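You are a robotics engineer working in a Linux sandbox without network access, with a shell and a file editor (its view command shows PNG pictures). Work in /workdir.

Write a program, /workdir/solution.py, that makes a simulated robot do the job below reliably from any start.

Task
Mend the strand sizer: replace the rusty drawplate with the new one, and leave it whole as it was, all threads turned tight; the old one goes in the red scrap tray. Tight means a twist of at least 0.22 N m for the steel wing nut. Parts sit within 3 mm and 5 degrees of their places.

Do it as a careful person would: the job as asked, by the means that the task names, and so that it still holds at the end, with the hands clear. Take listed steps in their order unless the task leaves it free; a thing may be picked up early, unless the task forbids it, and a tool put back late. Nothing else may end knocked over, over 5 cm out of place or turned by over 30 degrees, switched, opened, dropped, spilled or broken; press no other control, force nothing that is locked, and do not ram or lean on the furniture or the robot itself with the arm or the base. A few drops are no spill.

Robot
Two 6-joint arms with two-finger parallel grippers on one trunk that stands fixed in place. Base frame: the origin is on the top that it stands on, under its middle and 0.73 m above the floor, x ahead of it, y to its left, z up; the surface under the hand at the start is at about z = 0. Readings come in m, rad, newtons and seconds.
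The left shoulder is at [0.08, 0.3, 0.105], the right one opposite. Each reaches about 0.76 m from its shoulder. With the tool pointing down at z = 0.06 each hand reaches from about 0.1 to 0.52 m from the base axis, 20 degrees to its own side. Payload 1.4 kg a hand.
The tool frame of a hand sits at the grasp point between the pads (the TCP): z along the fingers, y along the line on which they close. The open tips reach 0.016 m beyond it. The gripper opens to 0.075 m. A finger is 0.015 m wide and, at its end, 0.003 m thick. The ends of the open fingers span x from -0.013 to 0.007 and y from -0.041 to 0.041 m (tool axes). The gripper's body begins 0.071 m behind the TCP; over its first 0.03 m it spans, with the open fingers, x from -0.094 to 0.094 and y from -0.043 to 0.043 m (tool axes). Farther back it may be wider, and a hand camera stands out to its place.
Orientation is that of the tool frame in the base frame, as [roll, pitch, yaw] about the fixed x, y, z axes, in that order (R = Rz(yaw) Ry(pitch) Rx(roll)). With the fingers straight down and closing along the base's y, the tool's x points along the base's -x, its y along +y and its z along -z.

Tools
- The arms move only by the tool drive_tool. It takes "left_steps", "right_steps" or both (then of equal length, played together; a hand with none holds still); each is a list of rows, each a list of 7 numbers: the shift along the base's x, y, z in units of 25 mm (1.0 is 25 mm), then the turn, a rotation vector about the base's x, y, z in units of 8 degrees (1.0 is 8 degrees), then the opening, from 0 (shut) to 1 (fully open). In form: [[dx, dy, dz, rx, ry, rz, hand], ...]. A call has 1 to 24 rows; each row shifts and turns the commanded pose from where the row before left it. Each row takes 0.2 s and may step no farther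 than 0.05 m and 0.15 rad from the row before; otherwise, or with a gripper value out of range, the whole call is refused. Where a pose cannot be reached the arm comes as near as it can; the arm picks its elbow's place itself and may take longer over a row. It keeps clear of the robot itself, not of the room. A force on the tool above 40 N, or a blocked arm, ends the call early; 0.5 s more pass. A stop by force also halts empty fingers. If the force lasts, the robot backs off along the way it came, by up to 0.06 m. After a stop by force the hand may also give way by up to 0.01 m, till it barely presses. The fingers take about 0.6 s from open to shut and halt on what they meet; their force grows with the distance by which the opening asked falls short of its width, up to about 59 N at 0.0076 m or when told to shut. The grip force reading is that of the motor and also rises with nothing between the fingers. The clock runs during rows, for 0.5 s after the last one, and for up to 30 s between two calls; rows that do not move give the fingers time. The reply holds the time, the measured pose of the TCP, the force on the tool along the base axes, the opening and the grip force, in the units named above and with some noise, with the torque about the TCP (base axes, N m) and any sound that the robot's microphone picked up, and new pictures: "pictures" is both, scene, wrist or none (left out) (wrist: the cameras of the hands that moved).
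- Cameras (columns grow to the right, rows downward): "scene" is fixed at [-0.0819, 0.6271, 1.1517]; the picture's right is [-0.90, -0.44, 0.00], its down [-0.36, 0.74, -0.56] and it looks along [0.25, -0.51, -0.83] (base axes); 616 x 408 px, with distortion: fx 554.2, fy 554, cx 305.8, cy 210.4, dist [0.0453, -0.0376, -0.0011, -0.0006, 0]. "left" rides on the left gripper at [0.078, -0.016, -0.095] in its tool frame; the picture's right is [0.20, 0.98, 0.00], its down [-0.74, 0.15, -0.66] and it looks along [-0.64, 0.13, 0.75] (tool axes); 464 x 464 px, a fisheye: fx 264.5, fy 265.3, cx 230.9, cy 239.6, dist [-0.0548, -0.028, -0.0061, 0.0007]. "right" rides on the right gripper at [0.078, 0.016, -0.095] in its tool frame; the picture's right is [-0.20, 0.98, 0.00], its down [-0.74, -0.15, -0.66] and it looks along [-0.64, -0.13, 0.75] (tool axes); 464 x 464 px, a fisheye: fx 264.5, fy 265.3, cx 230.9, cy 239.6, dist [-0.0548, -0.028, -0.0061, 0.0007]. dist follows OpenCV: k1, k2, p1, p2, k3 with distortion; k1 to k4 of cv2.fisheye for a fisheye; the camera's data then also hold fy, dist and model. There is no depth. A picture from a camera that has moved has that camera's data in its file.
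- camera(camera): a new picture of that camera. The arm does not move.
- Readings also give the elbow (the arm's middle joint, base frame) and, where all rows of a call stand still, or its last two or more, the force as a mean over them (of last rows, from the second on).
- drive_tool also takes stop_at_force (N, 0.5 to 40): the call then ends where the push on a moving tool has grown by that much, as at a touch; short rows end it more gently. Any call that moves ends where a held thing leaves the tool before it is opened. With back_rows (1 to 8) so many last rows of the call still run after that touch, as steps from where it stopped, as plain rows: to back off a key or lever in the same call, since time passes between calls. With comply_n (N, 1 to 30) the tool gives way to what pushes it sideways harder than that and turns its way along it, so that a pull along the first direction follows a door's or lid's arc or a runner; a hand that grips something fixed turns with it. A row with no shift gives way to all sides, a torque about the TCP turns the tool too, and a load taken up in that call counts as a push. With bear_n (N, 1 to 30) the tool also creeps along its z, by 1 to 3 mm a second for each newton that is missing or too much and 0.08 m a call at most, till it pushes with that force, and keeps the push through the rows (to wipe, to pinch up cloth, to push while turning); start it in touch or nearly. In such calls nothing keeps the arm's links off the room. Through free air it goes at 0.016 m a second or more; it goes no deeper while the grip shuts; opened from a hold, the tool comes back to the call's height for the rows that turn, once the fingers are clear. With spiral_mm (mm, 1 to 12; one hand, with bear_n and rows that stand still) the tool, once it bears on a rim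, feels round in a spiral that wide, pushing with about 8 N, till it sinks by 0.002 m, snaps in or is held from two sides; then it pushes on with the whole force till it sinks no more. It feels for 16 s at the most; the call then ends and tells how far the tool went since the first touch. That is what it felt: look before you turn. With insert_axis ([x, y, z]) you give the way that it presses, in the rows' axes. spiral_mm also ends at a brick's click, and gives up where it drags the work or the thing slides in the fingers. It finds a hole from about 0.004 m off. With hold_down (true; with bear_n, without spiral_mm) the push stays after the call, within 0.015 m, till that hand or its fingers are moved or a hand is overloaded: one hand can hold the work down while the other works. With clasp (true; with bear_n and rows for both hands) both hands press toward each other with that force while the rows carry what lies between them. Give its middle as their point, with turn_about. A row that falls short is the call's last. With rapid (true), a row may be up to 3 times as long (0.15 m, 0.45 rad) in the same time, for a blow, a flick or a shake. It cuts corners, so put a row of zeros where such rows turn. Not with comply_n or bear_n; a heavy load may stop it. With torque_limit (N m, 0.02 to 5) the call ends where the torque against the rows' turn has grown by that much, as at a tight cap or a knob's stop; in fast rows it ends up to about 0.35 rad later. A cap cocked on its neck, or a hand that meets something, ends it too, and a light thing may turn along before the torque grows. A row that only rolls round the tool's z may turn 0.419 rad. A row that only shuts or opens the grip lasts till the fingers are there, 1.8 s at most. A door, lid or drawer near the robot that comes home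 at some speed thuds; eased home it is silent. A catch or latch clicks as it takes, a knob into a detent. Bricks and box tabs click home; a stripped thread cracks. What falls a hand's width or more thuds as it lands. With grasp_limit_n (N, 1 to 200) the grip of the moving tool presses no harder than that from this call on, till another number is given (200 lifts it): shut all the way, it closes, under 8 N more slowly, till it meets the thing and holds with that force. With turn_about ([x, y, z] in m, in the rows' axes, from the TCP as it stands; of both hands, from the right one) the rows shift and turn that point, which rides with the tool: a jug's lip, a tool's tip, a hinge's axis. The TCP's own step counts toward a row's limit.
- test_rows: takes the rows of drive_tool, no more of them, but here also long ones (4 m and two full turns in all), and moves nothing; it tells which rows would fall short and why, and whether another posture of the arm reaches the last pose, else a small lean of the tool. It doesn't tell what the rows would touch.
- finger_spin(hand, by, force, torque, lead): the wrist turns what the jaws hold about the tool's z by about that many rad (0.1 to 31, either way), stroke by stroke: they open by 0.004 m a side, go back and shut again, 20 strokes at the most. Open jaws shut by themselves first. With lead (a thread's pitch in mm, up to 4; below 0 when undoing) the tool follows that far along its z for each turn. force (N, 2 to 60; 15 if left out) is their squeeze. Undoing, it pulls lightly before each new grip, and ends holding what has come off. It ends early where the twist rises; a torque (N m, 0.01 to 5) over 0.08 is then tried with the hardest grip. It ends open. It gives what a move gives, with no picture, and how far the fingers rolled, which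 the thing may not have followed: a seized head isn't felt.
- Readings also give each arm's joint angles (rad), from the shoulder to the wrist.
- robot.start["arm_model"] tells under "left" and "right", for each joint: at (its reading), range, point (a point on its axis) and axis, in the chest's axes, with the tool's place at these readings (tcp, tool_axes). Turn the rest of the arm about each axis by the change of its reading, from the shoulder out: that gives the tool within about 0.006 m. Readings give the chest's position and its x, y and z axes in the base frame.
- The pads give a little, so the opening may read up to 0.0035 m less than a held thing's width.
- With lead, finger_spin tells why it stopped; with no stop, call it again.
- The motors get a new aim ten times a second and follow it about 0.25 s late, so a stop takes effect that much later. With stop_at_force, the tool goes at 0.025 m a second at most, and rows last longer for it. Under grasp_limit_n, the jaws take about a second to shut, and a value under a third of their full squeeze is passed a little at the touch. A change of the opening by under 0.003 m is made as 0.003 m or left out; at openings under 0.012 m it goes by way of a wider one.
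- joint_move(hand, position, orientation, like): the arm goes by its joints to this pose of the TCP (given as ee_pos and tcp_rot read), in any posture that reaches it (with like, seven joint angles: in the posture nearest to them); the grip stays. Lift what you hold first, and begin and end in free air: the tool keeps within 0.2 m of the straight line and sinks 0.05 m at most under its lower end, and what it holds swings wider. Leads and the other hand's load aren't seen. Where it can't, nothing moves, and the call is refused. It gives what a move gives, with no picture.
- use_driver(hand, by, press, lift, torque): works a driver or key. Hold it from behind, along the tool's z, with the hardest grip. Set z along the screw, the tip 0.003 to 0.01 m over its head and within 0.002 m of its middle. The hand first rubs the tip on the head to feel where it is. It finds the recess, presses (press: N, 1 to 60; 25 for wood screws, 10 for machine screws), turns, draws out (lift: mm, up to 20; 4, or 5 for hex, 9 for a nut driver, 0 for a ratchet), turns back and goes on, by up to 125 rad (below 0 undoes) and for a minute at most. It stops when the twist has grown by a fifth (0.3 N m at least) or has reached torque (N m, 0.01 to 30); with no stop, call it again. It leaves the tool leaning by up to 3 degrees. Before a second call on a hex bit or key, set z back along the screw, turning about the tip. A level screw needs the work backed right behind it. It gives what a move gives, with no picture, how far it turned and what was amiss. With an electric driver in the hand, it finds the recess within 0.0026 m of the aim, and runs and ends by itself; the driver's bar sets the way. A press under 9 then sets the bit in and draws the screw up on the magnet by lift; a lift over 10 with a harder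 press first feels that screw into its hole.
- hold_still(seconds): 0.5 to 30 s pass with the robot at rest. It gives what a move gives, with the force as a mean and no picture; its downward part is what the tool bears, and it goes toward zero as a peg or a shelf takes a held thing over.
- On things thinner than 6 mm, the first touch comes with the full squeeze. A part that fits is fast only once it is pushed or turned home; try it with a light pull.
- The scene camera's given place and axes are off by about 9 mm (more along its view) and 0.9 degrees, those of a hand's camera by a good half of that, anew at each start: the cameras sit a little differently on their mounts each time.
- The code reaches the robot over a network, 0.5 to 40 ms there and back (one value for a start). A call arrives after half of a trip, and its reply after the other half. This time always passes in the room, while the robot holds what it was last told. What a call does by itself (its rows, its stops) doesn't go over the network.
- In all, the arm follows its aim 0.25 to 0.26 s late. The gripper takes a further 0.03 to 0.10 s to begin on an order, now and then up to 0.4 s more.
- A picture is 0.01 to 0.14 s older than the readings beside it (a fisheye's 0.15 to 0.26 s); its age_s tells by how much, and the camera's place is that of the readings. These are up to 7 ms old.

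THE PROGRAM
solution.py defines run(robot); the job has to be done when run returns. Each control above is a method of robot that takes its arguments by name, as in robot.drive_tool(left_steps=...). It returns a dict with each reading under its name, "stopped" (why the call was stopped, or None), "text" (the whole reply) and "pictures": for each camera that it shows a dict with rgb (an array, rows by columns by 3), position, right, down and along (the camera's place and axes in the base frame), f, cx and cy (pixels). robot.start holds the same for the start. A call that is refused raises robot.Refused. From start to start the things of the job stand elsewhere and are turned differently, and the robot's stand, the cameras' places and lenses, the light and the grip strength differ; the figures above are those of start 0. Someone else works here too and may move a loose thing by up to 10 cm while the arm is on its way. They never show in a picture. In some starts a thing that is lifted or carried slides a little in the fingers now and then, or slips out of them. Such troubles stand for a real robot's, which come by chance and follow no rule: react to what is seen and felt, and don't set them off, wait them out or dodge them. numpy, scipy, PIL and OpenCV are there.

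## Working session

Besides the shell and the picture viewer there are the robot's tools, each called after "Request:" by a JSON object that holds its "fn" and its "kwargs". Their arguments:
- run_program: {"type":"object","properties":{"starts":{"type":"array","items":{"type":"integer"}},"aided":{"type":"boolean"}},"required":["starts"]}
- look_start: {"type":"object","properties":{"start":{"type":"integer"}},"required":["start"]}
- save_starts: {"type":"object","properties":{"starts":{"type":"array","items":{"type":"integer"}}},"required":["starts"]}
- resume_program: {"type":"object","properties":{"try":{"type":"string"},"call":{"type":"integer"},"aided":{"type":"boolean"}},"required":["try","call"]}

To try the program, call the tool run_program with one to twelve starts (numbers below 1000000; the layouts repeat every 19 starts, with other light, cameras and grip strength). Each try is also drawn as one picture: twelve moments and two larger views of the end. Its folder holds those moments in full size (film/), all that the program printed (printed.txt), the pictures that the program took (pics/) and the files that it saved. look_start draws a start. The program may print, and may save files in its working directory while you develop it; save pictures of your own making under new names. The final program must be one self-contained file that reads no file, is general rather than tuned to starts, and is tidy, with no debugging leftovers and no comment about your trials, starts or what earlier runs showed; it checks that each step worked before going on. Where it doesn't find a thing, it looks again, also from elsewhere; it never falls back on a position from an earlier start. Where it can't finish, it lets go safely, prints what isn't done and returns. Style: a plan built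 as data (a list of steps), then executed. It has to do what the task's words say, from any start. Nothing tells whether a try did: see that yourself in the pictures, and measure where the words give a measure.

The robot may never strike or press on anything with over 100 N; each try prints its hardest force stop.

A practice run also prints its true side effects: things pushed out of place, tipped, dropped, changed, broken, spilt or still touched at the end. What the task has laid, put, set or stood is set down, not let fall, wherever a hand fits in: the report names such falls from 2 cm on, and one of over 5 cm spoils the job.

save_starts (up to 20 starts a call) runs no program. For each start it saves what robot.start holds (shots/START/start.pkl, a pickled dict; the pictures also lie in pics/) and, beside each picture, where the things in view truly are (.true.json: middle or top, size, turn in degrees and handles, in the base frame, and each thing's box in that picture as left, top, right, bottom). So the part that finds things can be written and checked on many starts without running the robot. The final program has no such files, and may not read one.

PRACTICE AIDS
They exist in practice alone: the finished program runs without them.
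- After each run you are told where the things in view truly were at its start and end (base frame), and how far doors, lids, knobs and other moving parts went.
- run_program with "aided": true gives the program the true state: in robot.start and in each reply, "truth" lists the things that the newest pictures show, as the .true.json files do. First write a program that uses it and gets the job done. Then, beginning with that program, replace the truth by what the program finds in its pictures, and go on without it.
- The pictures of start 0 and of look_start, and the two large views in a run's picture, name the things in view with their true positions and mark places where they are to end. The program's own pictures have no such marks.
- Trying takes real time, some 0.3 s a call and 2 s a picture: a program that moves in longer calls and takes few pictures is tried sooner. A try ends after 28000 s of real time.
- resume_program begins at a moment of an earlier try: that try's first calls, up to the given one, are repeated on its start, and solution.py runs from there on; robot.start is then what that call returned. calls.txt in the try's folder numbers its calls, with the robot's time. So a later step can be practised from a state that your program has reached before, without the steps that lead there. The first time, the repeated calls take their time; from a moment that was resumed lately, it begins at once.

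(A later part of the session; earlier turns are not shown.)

```bash
cd /workdir && cat src/g_job.py
```

```text
from f_bench import *  # dev


# ---------------------------------------------------------------- moving about

REST_HEIGHT, VIEW_HEIGHT, BERTH = 0.165, 0.185, 9 * MM


def swept(tools, gap, load=None, held=None):
    """Points all over a hand and its load, at each of these tool poses."""
    points = np.vstack([hand_points(gap)] + ([carry(held, load.points)] if load else []))
    return np.vstack([carry(tool, points) for tool in tools])


class Mover:
    """Takes the hands about the bench, one at a time, and looks for things."""

    def __init__(self, robot):
        self.robot, self.bench = robot, Bench()
        self.arms = [Arm(robot, side) for side in ("left", "right")]

    def nearest(self, at):
        return min(self.arms, key=lambda arm: arm.polar(pose(at))[1])

    def travel(self, arm, goal):
        for other in self.arms:
            if other is not arm:
                self.rest(other)
        self.go(arm, goal)

    def crowding(self, arm, tools):
        """By how much, in sum, the hand and its load come too close to the bench and its things at these poses."""
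        points = swept(tools, arm.gap, arm.load, arm.held)
        return (BERTH - np.minimum(self.bench.clearances(points, arm.load), points[:, 2])).clip(0).sum()

    def route(self, arm, goal):
        """The lowest level way round the shoulder to above a pose that is not crowded, or else the least crowded."""
        start, best, least = arm.tool, None, np.inf
        ends, lowest = (arm.polar(start), arm.polar(goal)), max(start[2, 3], goal[2, 3])
        way, turn = np.linalg.norm((goal - start)[:2, 3]), np.linalg.norm((ends[1] - ends[0])[2:])
        stations = np.linspace(*ends, 3 + 2 * int(max(way / 0.022, turn / 0.3)))
        bow = np.outer(np.sin(np.linspace(0, np.pi, len(stations))), (0, 1, 0, 0, 0))
        for outward, height in product((0, -0.08, 0.05), np.arange(lowest, max(lowest + MM, 0.196), 0.006)):
            path = [arm.at_polar(height, *station) for station in stations + outward * bow]
            if self.crowding(arm, path) < 0.9 * least:
                with suppress(Trouble):
                    path = [arm.eased(tool)[0] for tool in path]
                    if (crowding := self.crowding(arm, path)) < 0.9 * least:
                        best, least = path, crowding
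            if not least:
                break
        return best, least

    def go(self, arm, goal):
        """Go up, round the shoulder and down to a pose."""
        path, arm.resting = self.route(arm, goal)[0], False
        if path is None:
            raise Trouble(f"the {arm.side} arm finds no way")
        legs = [path[:1]] if path[0][2, 3] > arm.tool[2, 3] + 4 * MM else []
        legs += [path[2::2], [goal]] if path[0][2, 3] > goal[2, 3] + 4 * MM else [[*path[2:-1:2], goal]]
        for leg in legs:
            arm.unhindered(arm.move(*leg, stride=0.028 if arm.load else 0.035))
        arm.arrive()

    def rest(self, arm):
        if not arm.resting:
            self.go(arm, arm.drawn_in(REST_HEIGHT, -10 * DEG, 0))
            arm.resting = True

    def withdraw(self):
        for arm in self.arms:
            self.rest(arm)

    def scene_view(self):
        self.withdraw()
        view = View(self.robot.camera(camera="scene")["pictures"]["scene"])
        view.pose = self.arms[0].stand @ view.read
        return view

    def sweep(self, arm):
        """Pictures from a raised hand, from the robot's middle round to the hand's own side."""
        for roll in (45, -25, -90):
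            self.travel(arm, arm.drawn_in(VIEW_HEIGHT, 45 * DEG, roll * DEG))
            yield self.bench.look(arm)

    def close_views(self, at, size):
        """Pictures of something of this size at a point, from close by and from three sides."""
        arm, views = self.nearest(at), []
        azimuth, radius = arm.polar(pose(at))[:2]
        for roll in (-60, 0, 60):
            for height in np.arange(min(at[2] + 0.045 + size / 2, REST_HEIGHT), 0.2, 0.01):
                tool = arm.at_polar(height, azimuth, np.clip(radius, 0.14, 0.45), roll * DEG) @ pose(EX * -0.02)
                if arm.strain(tool) < 0.5 and self.bench.clearance(swept(arm.eased(tool)[:1], 0.075)) > 15 * MM:
                    self.travel(arm, tool)
                    if arm.grip < 1 and not arm.load:
                        arm.open(0.075)
                    views.append(self.bench.look(arm))
                    break
        return views

    def views(self):
        """Pictures of the whole bench, from one place after another."""
        yield self.scene_view()
        for arm in self.arms:
            yield from self.sweep(arm)

    def find(self, thing, views):
        """Find the tray or the rack in these pictures, or else anywhere on the bench."""
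        if not (self.bench.find(views, thing) or any(self.bench.find([view], thing) for view in self.views())):
            raise Trouble(f"the {thing.name} is nowhere to be seen")

    def find_sizer(self):
        bench = self.bench
        for view in self.views():
            fit = spot(view, bench.landmark()[0], "green", 94 * MM, bench.parts["clamp bar"].size[:2], least=0.4)
            if fit:
                eye, seen = view.pose[:3, 3], fit.found[:3, 3]
                sizer = pose(eye + (seen - eye) * eye[2] / (eye[2] - seen[2]), upright(fit.found))
                for arm in self.arms:
                    arm.anchor(sizer, on_top(20 * MM, 2 * DEG, 2 * MM))
                bench.sizer.place, bench.robot.place = pose(), inv(sizer)
                view.pose = inv(sizer) @ view.pose
                bench.bare |= plain_cells(view)[0]
                return
        raise Trouble("the sizer is nowhere to be seen")

    def survey(self):
        """Find the sizer, the tray, the rack with the new plate, and the bench's bare places."""
        bench = self.bench
        if bench.sizer.place is None:
            for arm in self.arms:
                bench.know_fingers(arm, View(self.robot.start["pictures"][arm.side]))
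            self.find_sizer()
        views = [view for arm in self.arms for view in self.sweep(arm)]
        bench.robot.place = motion(np.mean([arm.state[arm.STAND] for arm in self.arms], axis=0)) @ self.arms[0].stand
        bench.find_leaflet(views)
        for thing in (bench.rack, bench.tray):
            self.find(thing, views)

    def within_reach(self, at):
        ahead = carry(inv(self.bench.robot.place), at)[0]
        return ahead > 0.02 and 0.11 < self.nearest(at).polar(pose(at))[1] < 0.56

    def tours(self, part):
        """Sets of pictures that between them show all places where a part may have got to."""
        yield self.close_views(np.r_[part.last_known[:2], 0.06], part.size.max())
        for arm in sorted(self.arms, key=lambda arm: arm is not self.nearest(part.last_known)):
            yield list(self.sweep(arm))
        for at in box((0, 0.1), both(0.09), [0.11]):
            yield self.close_views(np.array(at), part.size.max())
        yield [self.scene_view()]

    def in_seat(self, part, seat, play):
        """Whether a part has fallen into a seat close to where it was lost, or has got caught there."""
        if np.linalg.norm((part.last_known - seat[:3, 3])[:2]) > 0.04:
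            return False
        views = self.close_views(carry(seat, part.middle), part.size.max())
        if part.thin:
            return any(self.bench.seated(view, part, seat, play) for view in views)
        return self.bench.identify(views, part, [seat @ spin(yaw * DEG) for yaw in range(0, 180 if part.pieces is NUT else 1, 12)])

    def seek(self, part):
        """Find a part that has slipped or was moved. It may be in its seat, or lie anywhere and anyhow."""
        bench, size, tried = self.bench, part.size.max(), []
        if self.in_seat(part, part.seat, 0.5 * MM) or part is bench.new and self.in_seat(part, bench.rack.place @ RACKED, 6 * MM):
            return
        for views in self.tours(part):
            oddities = [(area / (0.1 + np.linalg.norm((at - part.last_known)[:2])), at) for view in views
                        for area, at in bench.oddities(view, part) if area > size * part.size[2] / 8 and self.within_reach(at)]
            for _, at in sorted(oddities, key=lambda oddity: -oddity[0])[:4]:
                if all(np.linalg.norm((at - other)[:2]) > 0.2 * size + 5 * MM for other in tried):
                    tried.append(at)
                    close = self.close_views(at, size)
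                    spots = [spot for view in close for _, spot in bench.oddities(view, part)]
                    spots = [spot for spot in spots if np.linalg.norm((spot - at)[:2]) < 0.5 * size + 0.015]
                    if spots and bench.identify(close, part, bench.guesses(part, np.median(spots, axis=0))):
                        return
        raise Trouble(f"the {part.name} is nowhere to be seen")


# ---------------------------------------------------------------- taking and placing parts

class Handler(Mover):
    """Takes parts, and sets them down on the bench or into their places."""

    def holder(self, part):
        return next((arm for arm in self.arms if arm.load is part), None)

    def choose(self, part, *places):
        """The arm and the grasp that serve best to take a part and to bring it to these places."""
        bench, charted, floor = self.bench, self.bench.charted(), part.lowest(part.place) - 0.3 * MM
        # These two are modelled too large, so a slight overlap with them is only a drawback.
        rough = [thing for thing in (bench.robot, bench.leaflet) if thing.place is not None]

        def cost(arm, grasp, place):
            first = place @ grasp.tool
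            roll, points = abs(arm.polar(first)[2]), swept([first], grasp.opening)
            if first[2, 2] > -0.72 or roll > MOST_ROLL - 5 * DEG or points[:, 2].min() < floor:
                return np.inf
            room, loose = bench.clearance(points + EZ * 2 * MM, part, *rough), np.min([thing.distance(points) for thing in rough], 0)
            if room < 0.5 * MM or (loose == 0).mean() > 0.1:
                return np.inf
            room = min(room, loose.min())
            tools = [place @ grasp.tool for place in places]
            if part.round or grasp.makeshift:
                tools = [arm.at_polar(tool[2, 3], *arm.polar(tool)[:2]) for tool in tools]
            onward = sum(4 * arm.strain(tool) + 0.3 * arm.polar(tool)[1] for tool in tools)
            if grasp.makeshift:
                left = tipping(self.stance(part, grasp, inv(grasp.tool)))
                onward = min(onward, 1) + grasp.makeshift + 3 * max(0, left - 30 * DEG) * (not part.thin)
            return (4 * arm.strain(first) + 0.3 * arm.polar(first)[1] + onward
                    + 0.01 * roll + slant(first) + 3 * abs(grasp.tool[1, 3])
                    + 20 * max(0, 12 * MM - room) + 200 * max(0, 3 * MM - room) + 30 * (loose == 0).mean()
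                    + sum(0.5 * (apart(tool, first, 0.05) < 0.01) for tool in part.tried)
                    + (not part.mounted) * (1 - at_cells(charted, points[points[:, 2] < first[2, 3] + 0.11]).mean()))

        least, best = np.inf, None
        for grasp in part.grasps + ([] if part.mounted else sorted(part.makeshifts(), key=lambda grasp: grasp.makeshift)):
            turns = [0] if part.round or part.mounted or grasp.makeshift else [0, np.pi]
            for arm, turn in product(self.arms, turns) if grasp.makeshift < least else ():
                value = cost(arm, grasp, part.place @ spin(turn))
                if value < least:
                    least, best = value, (arm, grasp, part.place @ spin(turn))
        if best is None:
            bench.forget(part)
            raise Trouble(f"no hand gets at the {part.name}")
        arm, grasp, part.place = best
        return arm, grasp

    @staticmethod
    def beyond(part, place, tool, way):
        """The shift this way that takes the fingertips from round a part to just clear of it and of its stud."""
        points = carry(place, part.shape.corners)
        if part.round and place[2, 3] > POST_TOP:
            points = np.vstack([points, [*place[:2, 3], STUD_TOP]])
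        return way * (((points - tool[:3, 3]) @ way).max() + TIP + 10 * MM)

    def above(self, part, place, tool):
        return self.beyond(part, place, tool, unit(EZ - tool[:3, 1] * tool[2, 1]))

    def way_out(self, part, place, tool):
        """The poses by which the hand leaves a part. A finger that lies under it goes out level, so as not to lift it."""
        if abs(tool[2, 1]) < 0.5:
            return [shifted(tool, self.above(part, place, tool))]
        clear = shifted(tool, self.beyond(part, place, tool, unit(tool[:3, 2] * (-1, -1, 0))) + EZ * MM)
        return [clear, shifted(clear, EZ * 0.02), shifted(levelled(clear), EZ * 0.045)]

    def reach_for(self, arm, part, grasp):
        """Bring the open fingers round a part, steering by pictures."""
        rise = self.above(part, part.place, part.place @ grasp.tool)
        self.travel(arm, shifted(part.place @ grasp.tool, rise))
        arm.open(grasp.opening)
        self.watch(arm, part)
        arm.settle(shifted(part.place @ grasp.tool, rise), 2 * MM)
        arm.unhindered(arm.creep(shifted(part.place @ grasp.tool, unit(rise) * 2 * MM), 12 * MM, stop_at_force=25))
        self.watch(arm, part, strict=not grasp.makeshift)
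        arm.settle(part.place @ grasp.tool, MM)

    def watch(self, arm, part, strict=True):
        """Take a picture, and see where exactly a loose part is."""
        view = self.bench.look(arm)
        if not (part.mounted or self.bench.follow(view, part)) and strict:
            self.bench.forget(part)
            raise Trouble(f"the {part.name} is not where it was")

    @staticmethod
    def grip(arm, part, grasp):
        arm.open(grasp.width + 4 * MM, max(grasp.width - 9 * MM, 0), grasp_limit_n=200)
        if not max(-4.5 * MM, 0.7 * MM - grasp.width) < arm.gap - grasp.width < 2 * MM:
            raise Trouble(f"the fingers did not close on the {part.name}")

    def lift(self, arm, part, grasp, place):
        """Draw a gripped part straight up from a place till it is free, and see how it has come along."""
        arm.load, arm.grasp, arm.held = part, grasp, inv(arm.tool) @ place
        if part.thin:
            self.bench.look(arm, just_gripped=True)
        self.draw_up(arm)
        self.bench.look(arm)

    @staticmethod
    def draw_up(arm):
        part, place = arm.load, arm.tool @ arm.held
        threaded = np.linalg.norm((place - part.home)[:2, 3]) < 0.01
        rise = part.entry + 10 * MM - place[2, 3] if threaded else min(0.026, REST_HEIGHT - arm.tool[2, 3])
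        if rise > 2 * MM:
            arm.unhindered(arm.creep(shifted(arm.tool, EZ * rise), 8 * MM, stop_at_force=30))

    def pick(self, part, *places):
        """The arm that holds a part, after picking it up if none does."""
        if not self.holder(part):
            arm, grasp = self.choose(part, *places)
            part.tried.append(part.place @ grasp.tool)
< truncated lines 293-403 >
....held), EZ * 0.015), 2 * MM)
        if self.lower(arm, place @ inv(arm.held), 8 * MM) > leeway:
            self.bench.bare &= np.linalg.norm(GRID - place[:3, 3], axis=2) > arm.load.size.max()
            raise Trouble(f"something is in the way of the {arm.load.name}")

    def park(self, arm):
        """Set the load down on the bench. The bar's place is kept free for it."""
        part, bar, reserved = arm.load, self.bench.parts["clamp bar"], []
        if bar.mounted:
            porter, grasp = self.choose(bar, self.freed(bar))
            reserved = [copy(bar)]
            reserved[0].place = self.parking(porter, bar, grasp, inv(grasp.tool))
        place = self.parking(arm, part, arm.grasp, arm.held, reserved)
        self.travel(arm, shifted(levelled(place @ inv(arm.held)), EZ * 0.03))
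        self.bench.look(arm)
        self.set_down(arm, place)
        place = arm.tool @ arm.held
        if part.thin:
            self.lay_down(arm, place[:3, 0])
        else:
            self.release(arm, pose([*place[:2, 3], part.lowest(place)], upright(place)))
        self.watch(arm, part)

    @staticmethod
    def freed(part, by=6 * MM):
        """A part's place straight above its home, just free of the sizer."""
        return pose([*part.home[:2, 3], part.entry + by])

    def sidestep(self, arm):
        """Take a plate to the side of the sizer, so that it passes the studs at a distance."""
        beside = shifted(self.freed(arm.load, 10 * MM), EX * np.sign(arm.shoulder[0]) * 0.045)
        self.travel(arm, beside @ inv(arm.held))
        self.bench.look(arm)

    def square_up(self, arm):
        """Stand a plate on the sizer's base, where it cannot fall between the slack fingers, and grip it anew."""
        part, grasp = arm.load, arm.grasp
        stand = shifted(part.home, EX * np.sign(arm.shoulder[0]) * 0.031)
        self.sidestep(arm)
        arm.unhindered(arm.move(shifted(stand, EZ * 0.02) @ inv(arm.held), stride=0.015))
        self.bench.look(arm)
        self.set_down(arm, stand, 15 * MM)
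        arm.relax()
        stand = upright(pose([*(arm.tool @ arm.held)[:2, 3], stand[2, 3]], arm.tool @ arm.held))
        arm.open(grasp.width + 4 * MM)
        arm.settle(stand @ grasp.tool)
        self.grip(arm, part, grasp)
        self.lift(arm, part, grasp, stand)

    @staticmethod
    def aim(arm, place, aside=0.0):
        """The tool pose that brings the load to a place, or some mm aside. A round part keeps its turn."""
        if arm.load.round:
            place = pose(place[:3, 3], upright(arm.tool @ arm.held))
        return shifted(place, EY * aside * MM) @ inv(arm.held)

    def insert(self, arm, roll=0.0):
        """Bring the load over its place, line it up by pictures and lower it till it is seated. Where it catches,
        it is drawn up and tried anew, also a little to either side."""
        part = arm.load
        if part.thin and np.linalg.norm((arm.tool @ arm.held)[:2, 3]) > 0.01:
            self.sidestep(arm)
        over = self.freed(part, 10 * MM) @ inv(arm.held)
        self.travel(arm, arm.at_polar(over[2, 3], *arm.polar(over)[:2], roll) if part.round else over)
        entered, seated = (-7 * MM, 9 * MM) if part.thin else (-4 * MM, 3.5 * MM)
        for aside in (0, 0, 1.5, -1.5):
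            for rise, within in ((7 * MM, MM), (4 * MM, 0.6 * MM)):
                self.bench.look(arm)
                if part.thin and apart(inv(arm.grasp.tool), arm.held, 0.07) > 14 * MM:
                    raise Trouble(f"the {part.name} sits askew in the fingers")
                arm.settle(self.aim(arm, self.freed(part, rise), aside), within)
            if (self.lower(arm, self.aim(arm, self.freed(part, entered), aside), 2 * MM) < MM
                    and self.lower(arm, self.aim(arm, part.seat)) < seated):
                return
            self.draw_up(arm)
        raise Trouble(f"the {part.name} does not go in")


# ---------------------------------------------------------------- the steps of the job

STROKE_END, WINGS_PASS = 90 * DEG, 64 * MM


class Job(Handler):

    def take_off(self, part):
        """Set a part on the bench, unless it stands there already."""
        if self.holder(part) or part.lowest(part.place) > 4 * MM or slant(part.place) > 3 * DEG:
            self.park(self.pick(part, self.freed(part)))

    def put_on(self, part):
        if not part.mounted:
            arm = self.take(part, self.freed(part), part.home)
            self.insert(arm)
            self.release(arm, part.home)
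            if not self.bench.seated(self.bench.look(arm), part, part.home):
                self.bench.forget(part)
                raise Trouble(f"the {part.name} does not sit in its place")
        part.place, part.mounted = part.home, True

    def in_tray(self, part):
        corners = carry(inv(self.bench.tray.place) @ part.place, part.shape.corners)
        return (abs(corners) < self.bench.tray.size * (0.5, 0.5, 1) + 5 * MM).all()

    def scrap(self, part):
        """Lay the plate in the tray. If it has fallen in, one try is made to lay it down anew."""
        if self.holder(part) or part.fell or not self.in_tray(part):
            part.fell = False
            arm = self.pick(part, *[self.freed(part)] * part.mounted, self.bench.tray.place)
            if np.linalg.norm(arm.tool[:2, 3]) < 0.03 and not arm.grasp.makeshift:
                self.sidestep(arm)
            self.into_tray(arm)
            self.watch(arm, part)
            if not self.in_tray(part):
                raise Trouble(f"the {part.name} does not lie in the tray")

    def into_tray(self, arm):
        tray, stance = self.bench.tray, self.stance(arm.load, arm.grasp, arm.held)
        foot = pose((0 if arm.grasp.makeshift else -24 * MM, 0, 4 * MM))
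        stand = min((foot @ spin(turn) @ stance for turn in (0, np.pi)),
                    key=lambda stand: abs(arm.polar(tray.place @ stand @ inv(arm.held))[2]))
        self.travel(arm, shifted(tray.place @ stand, EZ * 0.04) @ inv(arm.held))
        view = self.bench.look(arm)
        if not self.bench.follow(view, tray):
            self.find(tray, [view])
            raise Trouble("the tray is not where it was")
        arm.settle(shifted(tray.place @ stand, EZ * 0.03) @ inv(arm.held), 2 * MM)
        if self.lower(arm, tray.place @ stand @ inv(arm.held), 8 * MM) > 12 * MM:
            raise Trouble("the plate did not reach the tray's floor")
        self.lay_down(arm, tray.place[:3, 0])

    # ---- the wing nuts

    @staticmethod
    def on_nut(arm, part, roll):
        at = carry(part.place, part.grasps[0].tool[:3, 3])
        return arm.at_polar(at[2], *arm.polar(pose(at))[:2], roll)

    def rolling(self, arm, part, to, lead=0.0):
        """The commands that roll the hand round a stud, rising by `lead` for each rad."""
        start = arm.polar(arm.tool)[2]
        rolls = np.linspace(start, to, 2 + int(abs(to - start) / 0.402))[1:]
        return arm.way(arm.aim, [shifted(self.on_nut(arm, part, roll), EZ * lead * (roll - start)) for roll in rolls])

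    def stroke(self, arm, part, to, limit):
        """Turn a gripped nut along its thread. Tells why the turn stopped short, or None."""
        start, lead = arm.polar(arm.tool)[2], PITCH / (2 * np.pi)
        stopped = arm.drive(self.rolling(arm, part, to, lead), torque_limit=limit)
        turned = arm.polar(arm.tool)[2] - start
        part.place = shifted(part.place @ spin(turned), EZ * lead * turned)
        return stopped

    def regrip(self, arm, part, roll):
        """Open wide, roll back over the wings and take the hub again."""
        aims = [arm.aim] + self.rolling(arm, part, roll)
        arm.unhindered(arm.drive(aims, [WINGS_PASS / 0.075] * len(aims)))
        self.grip(arm, part, part.grasps[0])

    @staticmethod
    def wing_roll(arm, part, way):
        """The roll at which the fingers lie along the wings, at the start of a stroke this way round."""
        roll = heading(part.place[:3, 0]) - arm.azimuth(part.place[:3, 3])
        return wrap(roll + way * 30 * DEG, np.pi) - way * 30 * DEG

    def take_hub(self, part, way):
        """Take a nut that is on its stud by its hub. Where the wings were misjudged, a light grip finds the way."""
        arm, grasp = self.nearest(part.place[:3, 3]), part.grasps[0]
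        over = self.above(part, part.place, part.place @ grasp.tool)
        self.travel(arm, shifted(self.on_nut(arm, part, self.wing_roll(arm, part, way)), over))
        arm.open(WINGS_PASS)
        self.bench.look(arm)
        roll = arm.polar(arm.tool)[2]
        arm.settle(shifted(self.on_nut(arm, part, roll), over), 2 * MM)
        arm.unhindered(arm.creep(shifted(self.on_nut(arm, part, roll), EZ * 2 * MM), 12 * MM, stop_at_force=25))
        self.bench.follow_nut(self.bench.look(arm), part)
        for _ in range(7):
            roll = self.wing_roll(arm, part, way)
            arm.unhindered(arm.drive(self.rolling(arm, part, roll)))
            arm.settle(self.on_nut(arm, part, roll), MM)
            arm.open(0, grasp_limit_n=8)
            if arm.gap < grasp.width - 6 * MM:
                self.bench.forget(part)
                raise Trouble(f"the {part.name} is not on its stud")
            if arm.gap < grasp.width + 1.5 * MM:
                self.grip(arm, part, grasp)
                return arm
            arm.open(WINGS_PASS)
            part.place = part.place @ spin(27 * DEG)
        raise Trouble(f"the fingers do not get at the hub of the {part.name}")

    @staticmethod
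    def comes_off(arm):
        """Whether the gripped nut follows a light pull."""
        start, aim = arm.tool, arm.aim
        arm.creep(shifted(start, EZ * 7 * MM), 3.5 * MM)
        if arm.tool[2, 3] - start[2, 3] > 4 * MM:
            return True
        arm.drive(arm.line(arm.aim, aim, 7 * MM))
        return False

    def unscrew(self, part):
        if part.mounted:
            arm = self.take_hub(part, 1)
            for _ in range(20):
                stopped = self.stroke(arm, part, STROKE_END, 0.35)
                if (stopped or part.place[2, 3] > THREAD_TOP - 2 * MM) and self.comes_off(arm):
                    self.lift(arm, part, part.grasps[0], shifted(self.bench.forget(part), EZ * 6 * MM))
                    break
                arm.unhindered(stopped)
                self.regrip(arm, part, -STROKE_END)
            else:
                raise Trouble(f"the {part.name} does not come off")
        self.take_off(part)

    def screw_on(self, part):
        if part.mounted:
            arm = self.take_hub(part, -1)
        else:
            arm = self.take(part, self.freed(part))
            self.insert(arm, STROKE_END)
            arm.relax()
            part.place, part.mounted, arm.load = pose(part.seat[:3, 3], upright(arm.tool @ arm.held)), True, None
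        for _ in range(20):
            if self.stroke(arm, part, -STROKE_END, 0.3):
                break
            self.regrip(arm, part, STROKE_END)
        else:
            raise Trouble(f"the {part.name} does not get tight")
        if part.place[2, 3] > part.home[2, 3] + 3 * MM:
            raise Trouble(f"the {part.name} stopped short of its collar")
        self.tighten(arm, part)
        arm.relax()
        arm.open(part.grasps[0].width + 6 * MM, WINGS_PASS)
        arm.unhindered(arm.move(shifted(arm.tool, self.above(part, part.place, arm.tool)), stride=0.015))
        self.bench.follow_nut(self.bench.look(arm), part)

    @staticmethod
    def tighten(arm, part):
        """Turn on in small steps till the twist is well over what is asked."""
        enough = max(arm.torque[2] + 0.35, 0.5)
        for _ in range(15):
            arm.unhindered(arm.drive([arm.aim @ spin(4 * DEG)] * 3))
            print('   tz', arm.torque[2], np.degrees(arm.polar(arm.tool)[2]))  # dev
            if arm.torque[2] > enough:
                return
        raise Trouble(f"the {part.name} does not get tight")

    # ---- going through the plan

    def clear_hands(self):
        """Bring each working hand up into free air; an empty one opens first."""
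        for arm in self.arms:
            if arm.load:
                self.draw_up(arm)
            elif not arm.resting:
                arm.open(min(arm.gap + 0.02, 0.075))
                arm.move(shifted(arm.tool, EZ * np.clip(0.155 - arm.tool[2, 3], 0.005, 0.05)), stride=0.015)
            if abs(arm.tool[2, 1]) > 0.5:
                arm.move(shifted(levelled(arm.tool), EZ * 0.01))

    def recover(self, afresh):
        """After a trouble: free the hands and find what is lost. To start `afresh`, a load is set down. The new
        plate would fall flat, and is gripped anew instead."""
        self.clear_hands()
        for arm in self.arms:
            if arm.load is self.bench.new and not arm.grasp.makeshift:
                self.square_up(arm)
            elif afresh and arm.load and not arm.load.thin:
                self.park(arm)
        for part in self.bench.parts.values():
            if part.place is None and not self.holder(part) and not (part is self.bench.new and self.bench.racked):
                self.seek(part)
                if part.off_seat() < 4 * MM:
                    part.place, part.mounted = pose(part.seat[:3, 3], part.place if part.round else None), True

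    def attempt(self, action, *arguments):
        """Do something, and anew after each trouble. Tells whether it is done."""
        for tried in range(8):
            try:
                if tried:
                    self.recover(afresh=tried % 3 == 0)
                action(*arguments)
                return True
            except (Trouble, self.robot.Refused, ValueError, cv2.error) as trouble:
                print(f"Trouble: {trouble}")
                import traceback; traceback.print_exc() if not isinstance(trouble, Trouble) else 0  # dev
        return False

    def let_go(self):
        """Set down what is held, and draw both hands back."""
        self.clear_hands()
        for arm in self.arms:
            if arm.load:
                self.park(arm)
        self.withdraw()


PLAN = [
    ("survey", None),
    ("unscrew", "right wing nut"),
    ("unscrew", "left wing nut"),
    ("take_off", "left collar"),
    ("take_off", "right collar"),
    ("take_off", "clamp bar"),
    ("scrap", "rusty plate"),
    ("put_on", "new plate"),
    ("put_on", "clamp bar"),
    ("put_on", "right collar"),
    ("put_on", "left collar"),
    ("screw_on", "left wing nut"),
    ("screw_on", "right wing nut"),
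    ("withdraw", None),
]


def run(robot):
    job = Job(robot)
    for index, (step, name) in enumerate(PLAN):
        if not job.attempt(getattr(job, step), *([job.bench.parts[name]] if name else [])):
            job.attempt(job.let_go)
            print("Not done:", "; ".join(f"{step} {name or ''}".replace("_", " ").strip() for step, name in PLAN[index:]))
            return
    print("The sizer is mended, and the rusty plate lies in the scrap tray.")
```

```bash
cd /workdir && sed -n 288,408p src/g_job.py
```

```text
    def pick(self, part, *places):
        """The arm that holds a part, after picking it up if none does."""
        if not self.holder(part):
            arm, grasp = self.choose(part, *places)
            part.tried.append(part.place @ grasp.tool)
            self.reach_for(arm, part, grasp)
            place = self.bench.forget(part)
            self.grip(arm, part, grasp)
            self.lift(arm, part, grasp, place)
            part.tried = []
        return self.holder(part)

    def take(self, part, *places):
        """The arm that holds a part properly. One that lies awkwardly or far off is first set up near its home."""
        for _ in range(3):
            arm = self.pick(part, *places)
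            over = arm.at_polar(part.entry + 0.02, *arm.polar(part.home)[:2])
            stretched = part.round and arm is not self.nearest(part.home[:3, 3]) and arm.strain(over) > 3 * DEG
            if not (arm.grasp.makeshift or stretched):
                return arm
            self.park(arm)
        raise Trouble(f"no hand takes the {part.name} properly")

    @staticmethod
    def lower(arm, tool, beyond=5 * MM):
        """Go down to a pose and a little beyond, till the load bears. Tells how far above the pose that was."""
        near, stopped = shifted(tool, EZ * 5 * MM), None
        if arm.tool[2, 3] > near[2, 3] + 3 * MM:
            stopped = arm.creep(near, 8 * MM, stop_at_force=18)
        stopped = stopped or arm.creep(shifted(tool, -EZ * beyond), 2 * MM, stop_at_force=8)
        if stopped and "force" not in stopped:
            arm.unhindered(stopped)
        return arm.tool[2, 3] - tool[2, 3]

    def release(self, arm, place):
        """Let go of a load that comes to rest at this place, and draw the fingers clear of it."""
        part, grasp = arm.load, arm.grasp
        arm.relax()
        way = self.way_out(part, arm.tool @ arm.held, arm.tool)
        arm.load, part.place = None, place
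        if len(way) > 1:
            arm.open(grasp.width + 6 * MM)
        else:
            arm.open(grasp.width + 4 * MM, grasp.opening)
        arm.unhindered(arm.move(*way, stride=0.015))

    def lay_down(self, arm, toward):
        """Let go of a plate. One that stands on its edge sinks flat, leaning on a finger all the way."""
        part = arm.load
        if arm.grasp.makeshift:
            return self.release(arm, arm.tool @ arm.held)
        arm.relax()
        start, stand = arm.tool, upright(arm.tool @ arm.held)
        way = np.sign(stand[:3, 0] @ toward)
        tips, aims, gaps = start[2, 3] - stand[2, 3] - TIP, [], []
        for lean in np.repeat(np.arange(0, 91, 6), 2) * DEG:
            reach, height = part.size[2] * np.sin(lean), np.clip(part.size[2] * np.cos(lean) - 20 * MM, 6 * MM, tips)
            gap = 12 * MM + 63 * MM * np.sin(lean) ** 2
            shift = way * stand[:3, 0] * (reach + 2 * MM - gap / 2) * (lean > 0) + EZ * (height - tips)
            aims.append(arm.aim_for(shifted(start, shift)))
            gaps.append(gap / 0.075)
        arm.load, part.place = None, stand @ pose((way * 1.5 * MM, 0, 1.5 * MM), rot(EY * way * np.pi / 2))
        arm.unhindered(arm.drive(aims, gaps))
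        arm.unhindered(arm.move(shifted(arm.tool, EZ * 0.06), stride=0.015))

    @staticmethod
    def stance(part, grasp, held):
        """How a held part can be set down: upright, or as nearly so as the hand can lean. A flat plate stays flat."""
        tool, hand = inv(held), hand_points(grasp.width + 6 * MM)
        if part.thin:
            return part.laid(rot(EY * np.sign(tool[0, 2]) * np.pi / 2)) if grasp.makeshift else pose()
        lean, axis = np.arccos(np.clip(-tool[2, 2], -1, 1)), unit(np.cross(EZ, tool[:3, 2]))
        for most in np.arange(55 if part.round else 42, -1, -5) * DEG:
            place = part.laid(rot(axis * max(lean - most, 0)))
            if (carry(place @ tool, hand)[:, 2] > 0.1 * (TIP - hand[:, 2]) - MM).all():
                break
        return place

    def parking(self, arm, part, grasp, held, reserved=()):
        """A bare place for a part, close to where it is, with room for the hand."""
        bench, stance = self.bench, self.stance(part, grasp, held)
        room, charted = bench.elbow_room(list(reserved)), bench.charted()
        cells, lean = GRID[::4, ::4].reshape(-1, 3), slant(stance @ inv(held))
        offsets = (cells - arm.shoulder)[:, :2]
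        usable = (at_cells(room, cells) > 25 * MM) & (abs(np.linalg.norm(offsets, axis=1) - 0.28) < 0.12 - 0.03 * lean)
        usable &= carry(inv(bench.robot.place), cells)[:, 0] > 0.09
        cells, azimuths, options = cells[usable], heading(offsets[usable].T), []
        way = np.linalg.norm((cells - part.home[:3, 3])[:, :2], axis=1)
        for yaw in np.arange(-180, 180, 30 if part.round and lean < 0.3 else 15) * DEG:
            place = spin(yaw) @ stance
            tool = place @ inv(held)
            least = at_cells(room, cells[:, None] + carry(place, part.points)).min(1)
            hand = swept([tool], grasp.opening)[hand_points(0)[:, 2] > -0.11]
            known = at_cells(charted, cells[:, None] + hand).all(1)
            roll = abs(wrap(arm.polar(tool)[2] + arm.azimuth(tool[:3, 3]) - azimuths))
            inward = -lean * np.cos(heading(tool[:3, 2]) - azimuths)
            cost = way - 2 * least.clip(0, 0.04) + 0.01 * roll + 0.05 * inward
            good = known & (least > 12 * MM) & (roll < 100 * DEG) & (inward < 0.2)
            options += [(value, shifted(place, at)) for value, at in zip(cost[good], cells[good])]
        awkward = []
        for _, place in sorted(options, key=lambda option: option[0]):
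            if len(awkward) > 4 or any(np.linalg.norm((place - other)[:2, 3]) < 0.04 for other in awkward):
                continue
            tool = place @ inv(held)
            tools = [shifted(levelled(tool), EZ * 0.03), shifted(tool, EZ * 0.02), tool, *self.way_out(part, place, tool)]
            if bench.clearance(swept(tools, grasp.opening), part) > 18 * MM and max(map(arm.strain, tools)) < 0.1 * DEG:
                if arm.load is not part or self.route(arm, tools[0])[1] == 0:
                    return place
                awkward.append(place)
        if awkward:
            return awkward[0]
        raise Trouble(f"there is no bare place for the {part.name}")

    def set_down(self, arm, place, leeway=6 * MM):
        """Lower the load from just above a place till it bears there."""
        arm.settle(shifted(place @ inv(arm.held), EZ * 0.015), 2 * MM)
        if self.lower(arm, place @ inv(arm.held), 8 * MM) > leeway:
            self.bench.bare &= np.linalg.norm(GRID - place[:3, 3], axis=2) > arm.load.size.max()
            raise Trouble(f"something is in the way of the {arm.load.name}")

    def park(self, arm):
```

```bash
cd /workdir && cat solution.py; cat dev.py; cat build.py; cat drops.py; cat tmp/dry.py; cat show.sh; cat stats.py
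```

```text
import sys,os; sys.path.insert(0,'/workdir')
import dev, drops
S={88:{1:'tip',3:'tip',6:'drop'},89:{2:'tip',4:'tip',8:'drop'},90:{1:'drop',5:'tip',9:'drop'},91:{3:'tip',5:'drop',11:'drop'},
   92:{1:'tip',4:'drop',6:'drop'},93:{2:'drop',3:'drop',5:'tip'},94:{2:'tip',4:'tip',12:'drop'},95:{1:'tip',6:'drop',10:'drop'},96:{3:'tip',5:'drop',8:'drop'},
   97:{1:'tip',2:'tip',5:'tip'},98:{3:'tip',4:'tip',5:'tip'},99:{2:'tip',8:'drop',12:'drop'}}
def run(robot):
    s=int(os.getcwd().split('start')[-1])
    dev.run_steps(robot,0,99,before=drops.hook(S[s],s) if S.get(s) else None)
"""dev harness: runs PLAN steps with checkpoints, logs and overlays"""
from dv import *
import os, traceback, g_job, f_bench, c_view
from g_job import *
SKIP=('left_','right_','chest','clock','right joints','left joints','stops so','taken')
class Rec:
    def __init__(s,robot,n0=0): s.robot=robot;s.start=robot.start;s.Refused=robot.Refused;s.log=[('start',{},robot.start)];s.truth=robot.start.get('truth');s.n=n0;s.clock=0
    def __getattr__(s,n):
        def f(**k):
            r=getattr(s.robot,n)(**k);s.n+=1;s.log.append((n,k,{a:b for a,b in r.items() if a!='pictures' or KEEP}));s.clock=r.get('clock',s.clock)
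            if r.get('truth'): s.truth=r['truth']
            ex=[l for l in r['text'].split('\n') if l and not l.startswith(SKIP)]
            if ex and n!='camera': print('   !',s.n,[e[:95] for e in ex])
            return r
        return f
KEEP=False
G=dict(R=None,fits=[],view=None,job=None,origin=None)
_fit=Fit.__init__
def fit_init(self,view,*a,**k):
    _fit(self,view,*a,**k);self.view=view;G['fits'].append(self)
Fit.__init__=fit_init
def flush():
    v=G['view']
    if v is None: return
    im=canvas(v,2);best={}
    for f in G['fits']:
        if f.view is v and hasattr(f,'good'):
            k=len(f.outline.view.size)*0+f.nplanes
            if k not in best or f.match>=best[k].match: best[k]=f
    for f in best.values(): drawfit(im,f)
    cv2.imwrite(f'v{v.n:04d}.jpg',label(im,f'{v.n} '+' '.join(f'{f.match:.2f}/{f.count}' for f in best.values())))
    G['fits']=[];G['view']=None
def fit_init2(self,view,shape,*a,**k):
    self.nplanes=len(shape.planes);fit_init(self,view,shape,*a,**k)
Fit.__init__=fit_init2
_pic=Arm.picture
def picture(self):
    flush();r=self.robot.camera(camera=self.side)['pictures'][self.side];v=View(r);v.n=G['R'].n;G['view']=v;v.shot=r;return v
Arm.picture=picture
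_sv=Mover.scene_view
def scene_view(self):
    flush();v=_sv(self);v.n=G['R'].n;G['view']=v;return v
Mover.scene_view=scene_view
_look=Bench.look
def look(self,arm,**k):
    t0=arm.tool;h0=arm.held;v=_look(self,arm,**k)
    s=f'  look {v.n} {arm.side} tool {arm.tool[:3,3]*1000} located {getattr(v,"located",None)} jump {np.r_[(arm.tool-t0)[:3,3]*1000,np.degrees(rotvec(arm.tool@inv(t0)))]}'
    if arm.load: s+=f'\n       felt {getattr(v,"felt",None)} held {arm.held[:3,3]*1000} change {mmdeg(six_of(inv(h0)@arm.held))} at {mmdeg(six_of(arm.tool@arm.held))}'
    print(s);truth()
    os.makedirs('views',exist_ok=True)
    pickle.dump(dict(shot=v.shot,pose=v.pose,doubt=v.doubt,hand=arm.hand,gap=arm.gap,side=arm.side,load=arm.load and arm.load.name,held=arm.held,
        places={t.name:t.place for t in self.things()},mounted={p.name:p.mounted for p in self.parts.values()},truth=G['R'].truth,origin=G['origin']),open(f'views/{v.n:04d}.pkl','wb'))
    return v
Bench.look=look
def truth():
    R=G['R']
    if not R.truth: return
    if G['origin'] is None:
        c=[t['centre'] for t in R.truth if t['name']=='green clamp bar']
        if c: G['origin']=np.array([c[0][0],c[0][1],0])
    if G['origin'] is None: return
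    now={(t['name'][-9:],*np.round((np.array(t['centre'])-G['origin'])*1000).astype(int).tolist(),t['yaw'],t['tilt']) for t in R.truth if 'centre' in t}
    seen=G.setdefault('seen',set());new=now-seen;seen|=now
    if new: print('       truth',sorted(new))
def traced(cls,name,show=lambda s,a,r:''):
    old=getattr(cls,name);static=isinstance(cls.__dict__[name],staticmethod)
    def f(self,*a,**k):
        r=old(*a,**k) if static else old(self,*a,**k)
        if G['R']: print(f'  {name} #{G["R"].n} t={G["R"].clock}',show(self,a,r))
        return r
    setattr(cls,name,f)
def st(arm): return f'tool {arm.tool[:3,3]*1000} roll {np.degrees(arm.polar(arm.tool)[2]):.0f} lag {(arm.reading-arm.aim)[:3,3]*1000} F {arm.force} Tz {arm.torque[2]:.2f} gap {arm.gap*1000:.1f}'
traced(Handler,'choose',lambda s,a,r:f'{a[0].name} {r[0].side} {r[1].tool[:3,3]*1000} w {r[1].width*1000:.0f}/{r[1].opening*1000:.0f} makeshift {r[1].makeshift:.2f} lean {np.degrees(slant(a[0].place@r[1].tool)):.0f} roll {np.degrees(r[0].polar(a[0].place@r[1].tool)[2]):.0f}')
traced(Handler,'parking',lambda s,a,r:f'{a[1].name} {mmdeg(six_of(r))}')
traced(Handler,'lower',lambda s,a,r:f'above {r*1000:.1f} '+st(a[0]))
traced(Handler,'lift',lambda s,a,r:st(a[0]))
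traced(Mover,'go',lambda s,a,r:st(a[0]))
traced(Job,'stroke',lambda s,a,r:f'{r} z {a[1].place[2,3]*1000:.1f} '+st(a[0]))
traced(Job,'comes_off',lambda s,a,r:f'{r} '+st(a[0]))
traced(Job,'tighten',lambda s,a,r:st(a[0]))
traced(Arm,'settle',lambda s,a,r:f'miss {apart(s.eased(a[0])[0],s.tool,.06)*1000:.1f} '+st(s))
for nm in ('follow','find','follow_nut','seated'): traced(Bench,nm,lambda s,a,r:f'{a[1].name} {r} '+(f'{mmdeg(six_of(a[1].place))}' if a[1].place is not None else ''))
def where(p): return f'{p.place[:3,3]*1000} tilt {np.degrees(np.arccos(p.place[2,2].clip(-1,1))):.0f}' if p.place is not None else None
traced(Bench,'identify',lambda s,a,r:f'{a[1].name} near {a[2][0][:3,3]*1000} {r} merit {s.last[0]:.2f} {where(a[1])}')
traced(Bench,'oddities',lambda s,a,r:f'view {getattr(a[0],"n",0)} '+' '.join(f'{m*1e6:.0f}@{(p*1000).round()}' for m,p in r))
traced(Handler,'release',lambda s,a,r:st(a[0]))
traced(Handler,'square_up',lambda s,a,r:st(a[0]))
traced(Handler,'grip',lambda s,a,r:st(a[0]))
def save(job,name):
    rs=[(a,a.robot,a.reply) for a in job.arms];R=job.robot;job.robot=None
    for a,_,r in rs: a.robot=None;a.reply={k:v for k,v in r.items() if k!='pictures'}
    pickle.dump((job,R.n,G['origin']),open(name,'wb'));job.robot=R
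    for a,_,r in rs: a.robot=R;a.reply=r
def load(name,robot):
    job,n,G['origin']=pickle.load(open(name,'rb'));R=Rec(robot,n);job.robot=R
    fresh=Bench()
    for a in job.arms: a.__dict__.setdefault('halted',False)
    for old,new in zip([job.bench.sizer,job.bench.robot,job.bench.tray,job.bench.rack,job.bench.leaflet,*job.bench.parts.values()],[fresh.sizer,fresh.robot,fresh.tray,fresh.rack,fresh.leaflet,*fresh.parts.values()]):
        keep={k:v for k,v in old.__dict__.items() if k in('place','mounted')};old.__dict__.update(new.__dict__);old.__dict__.update(keep)
    for a in job.arms: a.robot=R
    return job,R
def run_steps(robot,first=0,last=99,ck=None,extra=None,before=None):
    sys.stdout=open('out.txt','w',buffering=1);t0=time.time()
    if ck: job,R=load(f'/workdir/runs/{ck}/ck{first}.pkl',robot)
    else: R=Rec(robot);job=None
    G['R']=R;truth()
    try:
        job=job or Job(R)
        if extra: extra(job,R)
        else:
          for i,(step,name) in list(enumerate(PLAN))[first:last]:
            print(f'== {i} {step} {name} call {R.n} t={R.clock} real {time.time()-t0:.0f}')
            if before: before(job,i)
            if not job.attempt(getattr(job,step),*([job.bench.parts[name]] if name else [])):
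                print('GAVE UP',i,step,name,file=sys.__stdout__);print('GAVE UP')
                job.attempt(job.let_go);break
            if before: before(job,-1)
            save(job,f'ck{i+1}.pkl')
    except Exception as e:
        traceback.print_exc(file=sys.stdout);print('FAILED',repr(e),file=sys.__stdout__)
    finally:
        flush();print('real',time.time()-t0,'cpu',time.process_time());pickle.dump(R.log,open('log.pkl','wb'));sys.stdout=sys.__stdout__
        if job and before: before(job,-1)
        if job: save(job,'end.pkl')
"""concatenate src/*.py into solution.py"""
import glob,sys
HEAD=open('src/head.txt').read()
parts=[]
for f in sorted(glob.glob('src/[a-z]_*.py')):
    parts.append(''.join(l for l in open(f) if not l.rstrip().endswith('# dev')).strip('\n')+'\n')
open(sys.argv[1] if len(sys.argv)>1 else 'solution.py','w').write(HEAD+'\n'+'\n\n'.join(parts))
"""dev: let parts go in mid air or on their side, and let the plan recover"""
import dev
from dev import *
def hook(schedule,seed):
    """schedule: {step index: 'drop'|'tip'}"""
    rng=np.random.default_rng(seed)
    def before(job,i):
        for a in job.arms: a.__dict__.pop('drive',None)
        for k in ('stance','set_down'): job.__dict__.pop(k,None)
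        kind=schedule.get(i)
        if kind=='drop':
            for arm in job.arms:
                def drive(aims,grips=None,arm=arm,**k):
                    if arm.load and np.linalg.norm((aims[-1]-arm.aim)[:2,3])>.03:
                        for a in job.arms: a.__dict__.pop('drive',None)
                        row=int(rng.integers(0,max(1,len(aims)-1)));aims=aims[:row+1]+aims[row:row+1]*6
                        grips=[arm.grip]*row+[(arm.grasp.width+.012)/.075]*3+[0]*4
                        print('LET GO',arm.load.name,'row',row)
                    return Arm.drive(arm,aims,grips,**k)
                arm.drive=drive
        if kind=='tip':
            name=PLAN[i][1]
            def set_down(arm,place):
                del job.set_down
                part=arm.load;base=place@inv(arm.held);lean=(78 if name=='clamp bar' else 70)*DEG
                opts=[]
                for s in (-1,1):
                  for h in (.012,.02,.03,.045):
                    t=shifted(base,EZ*h)@pose(turn=rot(EX*s*lean));pts=swept([t],arm.gap+.02)
                    if pts[:,2].min()>.002 and job.bench.clearance(pts,part)>.01 and arm.strain(t)<.01: opts.append((h,t));break
                if not opts: print('NO TIP');return Handler.set_down(job,arm,place)
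                t=min(opts,key=lambda o:o[0])[1]
                print('TIP',name,t[2,3]);arm.move(shifted(t,EZ*.02),t);arm.load=None;arm.open(arm.grasp.width+.012,arm.grasp.width+.02)
                clear=shifted(arm.tool,t[:3,2]*(-.04,-.04,0)+EZ*.003);arm.move(clear,shifted(clear,EZ*.02),shifted(levelled(clear),EZ*.045));arm.load=part;arm.open(0,0)
            job.set_down=set_down
    return before
from grasps import *
import glob
def fresh(d):
    job,R=dev.load(d+'/end.pkl',Dummy());b=job.bench;f=Bench()
    for p,q in zip(b.parts.values(),f.parts.values()): p.place,p.mounted=q.place,q.mounted
    b.racked=True;b.new.place=b.rack.place@RACKED
    for a in job.arms: a.load=None
    kinematic(job);return job
def stub(job):
    b=job.bench;log=[]
    b.look=lambda arm:None;b.follow=lambda v,t:True;b.seated=lambda *a:True
    def grip(arm,part,g): arm.gap=g.width;T=inv(g.tool);log.append(f'{arm.side[0]}{np.degrees(slant(arm.tool)):.0f}/{np.degrees(arm.polar(arm.tool)[2]):.0f}'+('M' if g.makeshift else ''))
    job.grip=grip
    def lower(arm,tool,beyond=0): arm.move(tool);return 0
    job.lower=lower
    old=job.go
    def go(arm,goal):
        c=job.route(arm,goal)[1]
        if c: log.append(f'CROWD{c*1000:.0f}')
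        old(arm,goal)
    job.go=go
    for a in job.arms:
        def op(*gaps,a=a,**k): a.gap=gaps[-1]
        a.open=op
    return log
if __name__=='__main__':
  for d in sorted(glob.glob('/workdir/runs/022_start*'))[int(sys.argv[1])::2]:
    job=fresh(d);log=stub(job);t0=time.time();print(d[-2:],(-job.bench.robot.place[:2,3]*1000).round(),end=' ')
    try:
        for step,name in PLAN[1:-1]:
            part=job.bench.parts[name]
            if step=='unscrew': part.place=part.seat@spin(1.);step='take_off'
            if step=='screw_on': arm=job.take(part,job.freed(part));job.insert(arm,STROKE_END);job.release(arm,part.seat);part.mounted=True
            else: getattr(job,step)(part)
            print(*log,*([(part.place[:2,3]*1000).round().astype(int)] if step=='take_off' else []),end=' | ');log.clear()
    except Trouble as e: print('TROUBLE',step,name,e,end='')
    print(f'{time.time()-t0:.0f}s',flush=True)
#!/bin/bash
# show.sh rundir [from-pattern [to-pattern]]
sed -n "/${2:-==}/,/${3:-^real}/p" runs/$1/out.txt | grep -v 'File\|\^\^\|~~~' | sed "s/[\"']stopped in row \([0-9]*\) [^:]*: the force on the tool changed.*/touch \1/; s/  */ /g; s/\[ /[/g; s/ \]/]/g" | cut -c1-190
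import sys,re,glob,numpy as np
for d in sorted(glob.glob(f'runs/{sys.argv[1]}_start*')):
    L=open(d+'/out.txt').read().split('\n');step='';out=[]
    nl=nf=0
    for i,l in enumerate(L):
        if l.startswith('=='): step=' '.join(l.split()[1:5])[:24]
        if l.strip().startswith('look'):
            n=l.split()[1];nl+=1;nf+='located False' in l
        if 'felt' in l:
            ch=np.array(re.search(r'change \[([^\]]*)\]',l).group(1).split(),float)
            f=l.split()[1]
            if f!='True' or abs(ch[:3]).max()>1.3 or abs(ch[3:5]).max()>1.5: out.append(f'   {step} #{n} felt {f} {ch}')
        if re.match(r'\s*(follow|follow_nut|seated) #',l) and 'False' in l: out.append(f'   {step} '+' '.join(l.split()[:7]))
    print(d,'looks',nl,'unlocated',nf);print('\n'.join(out))
```

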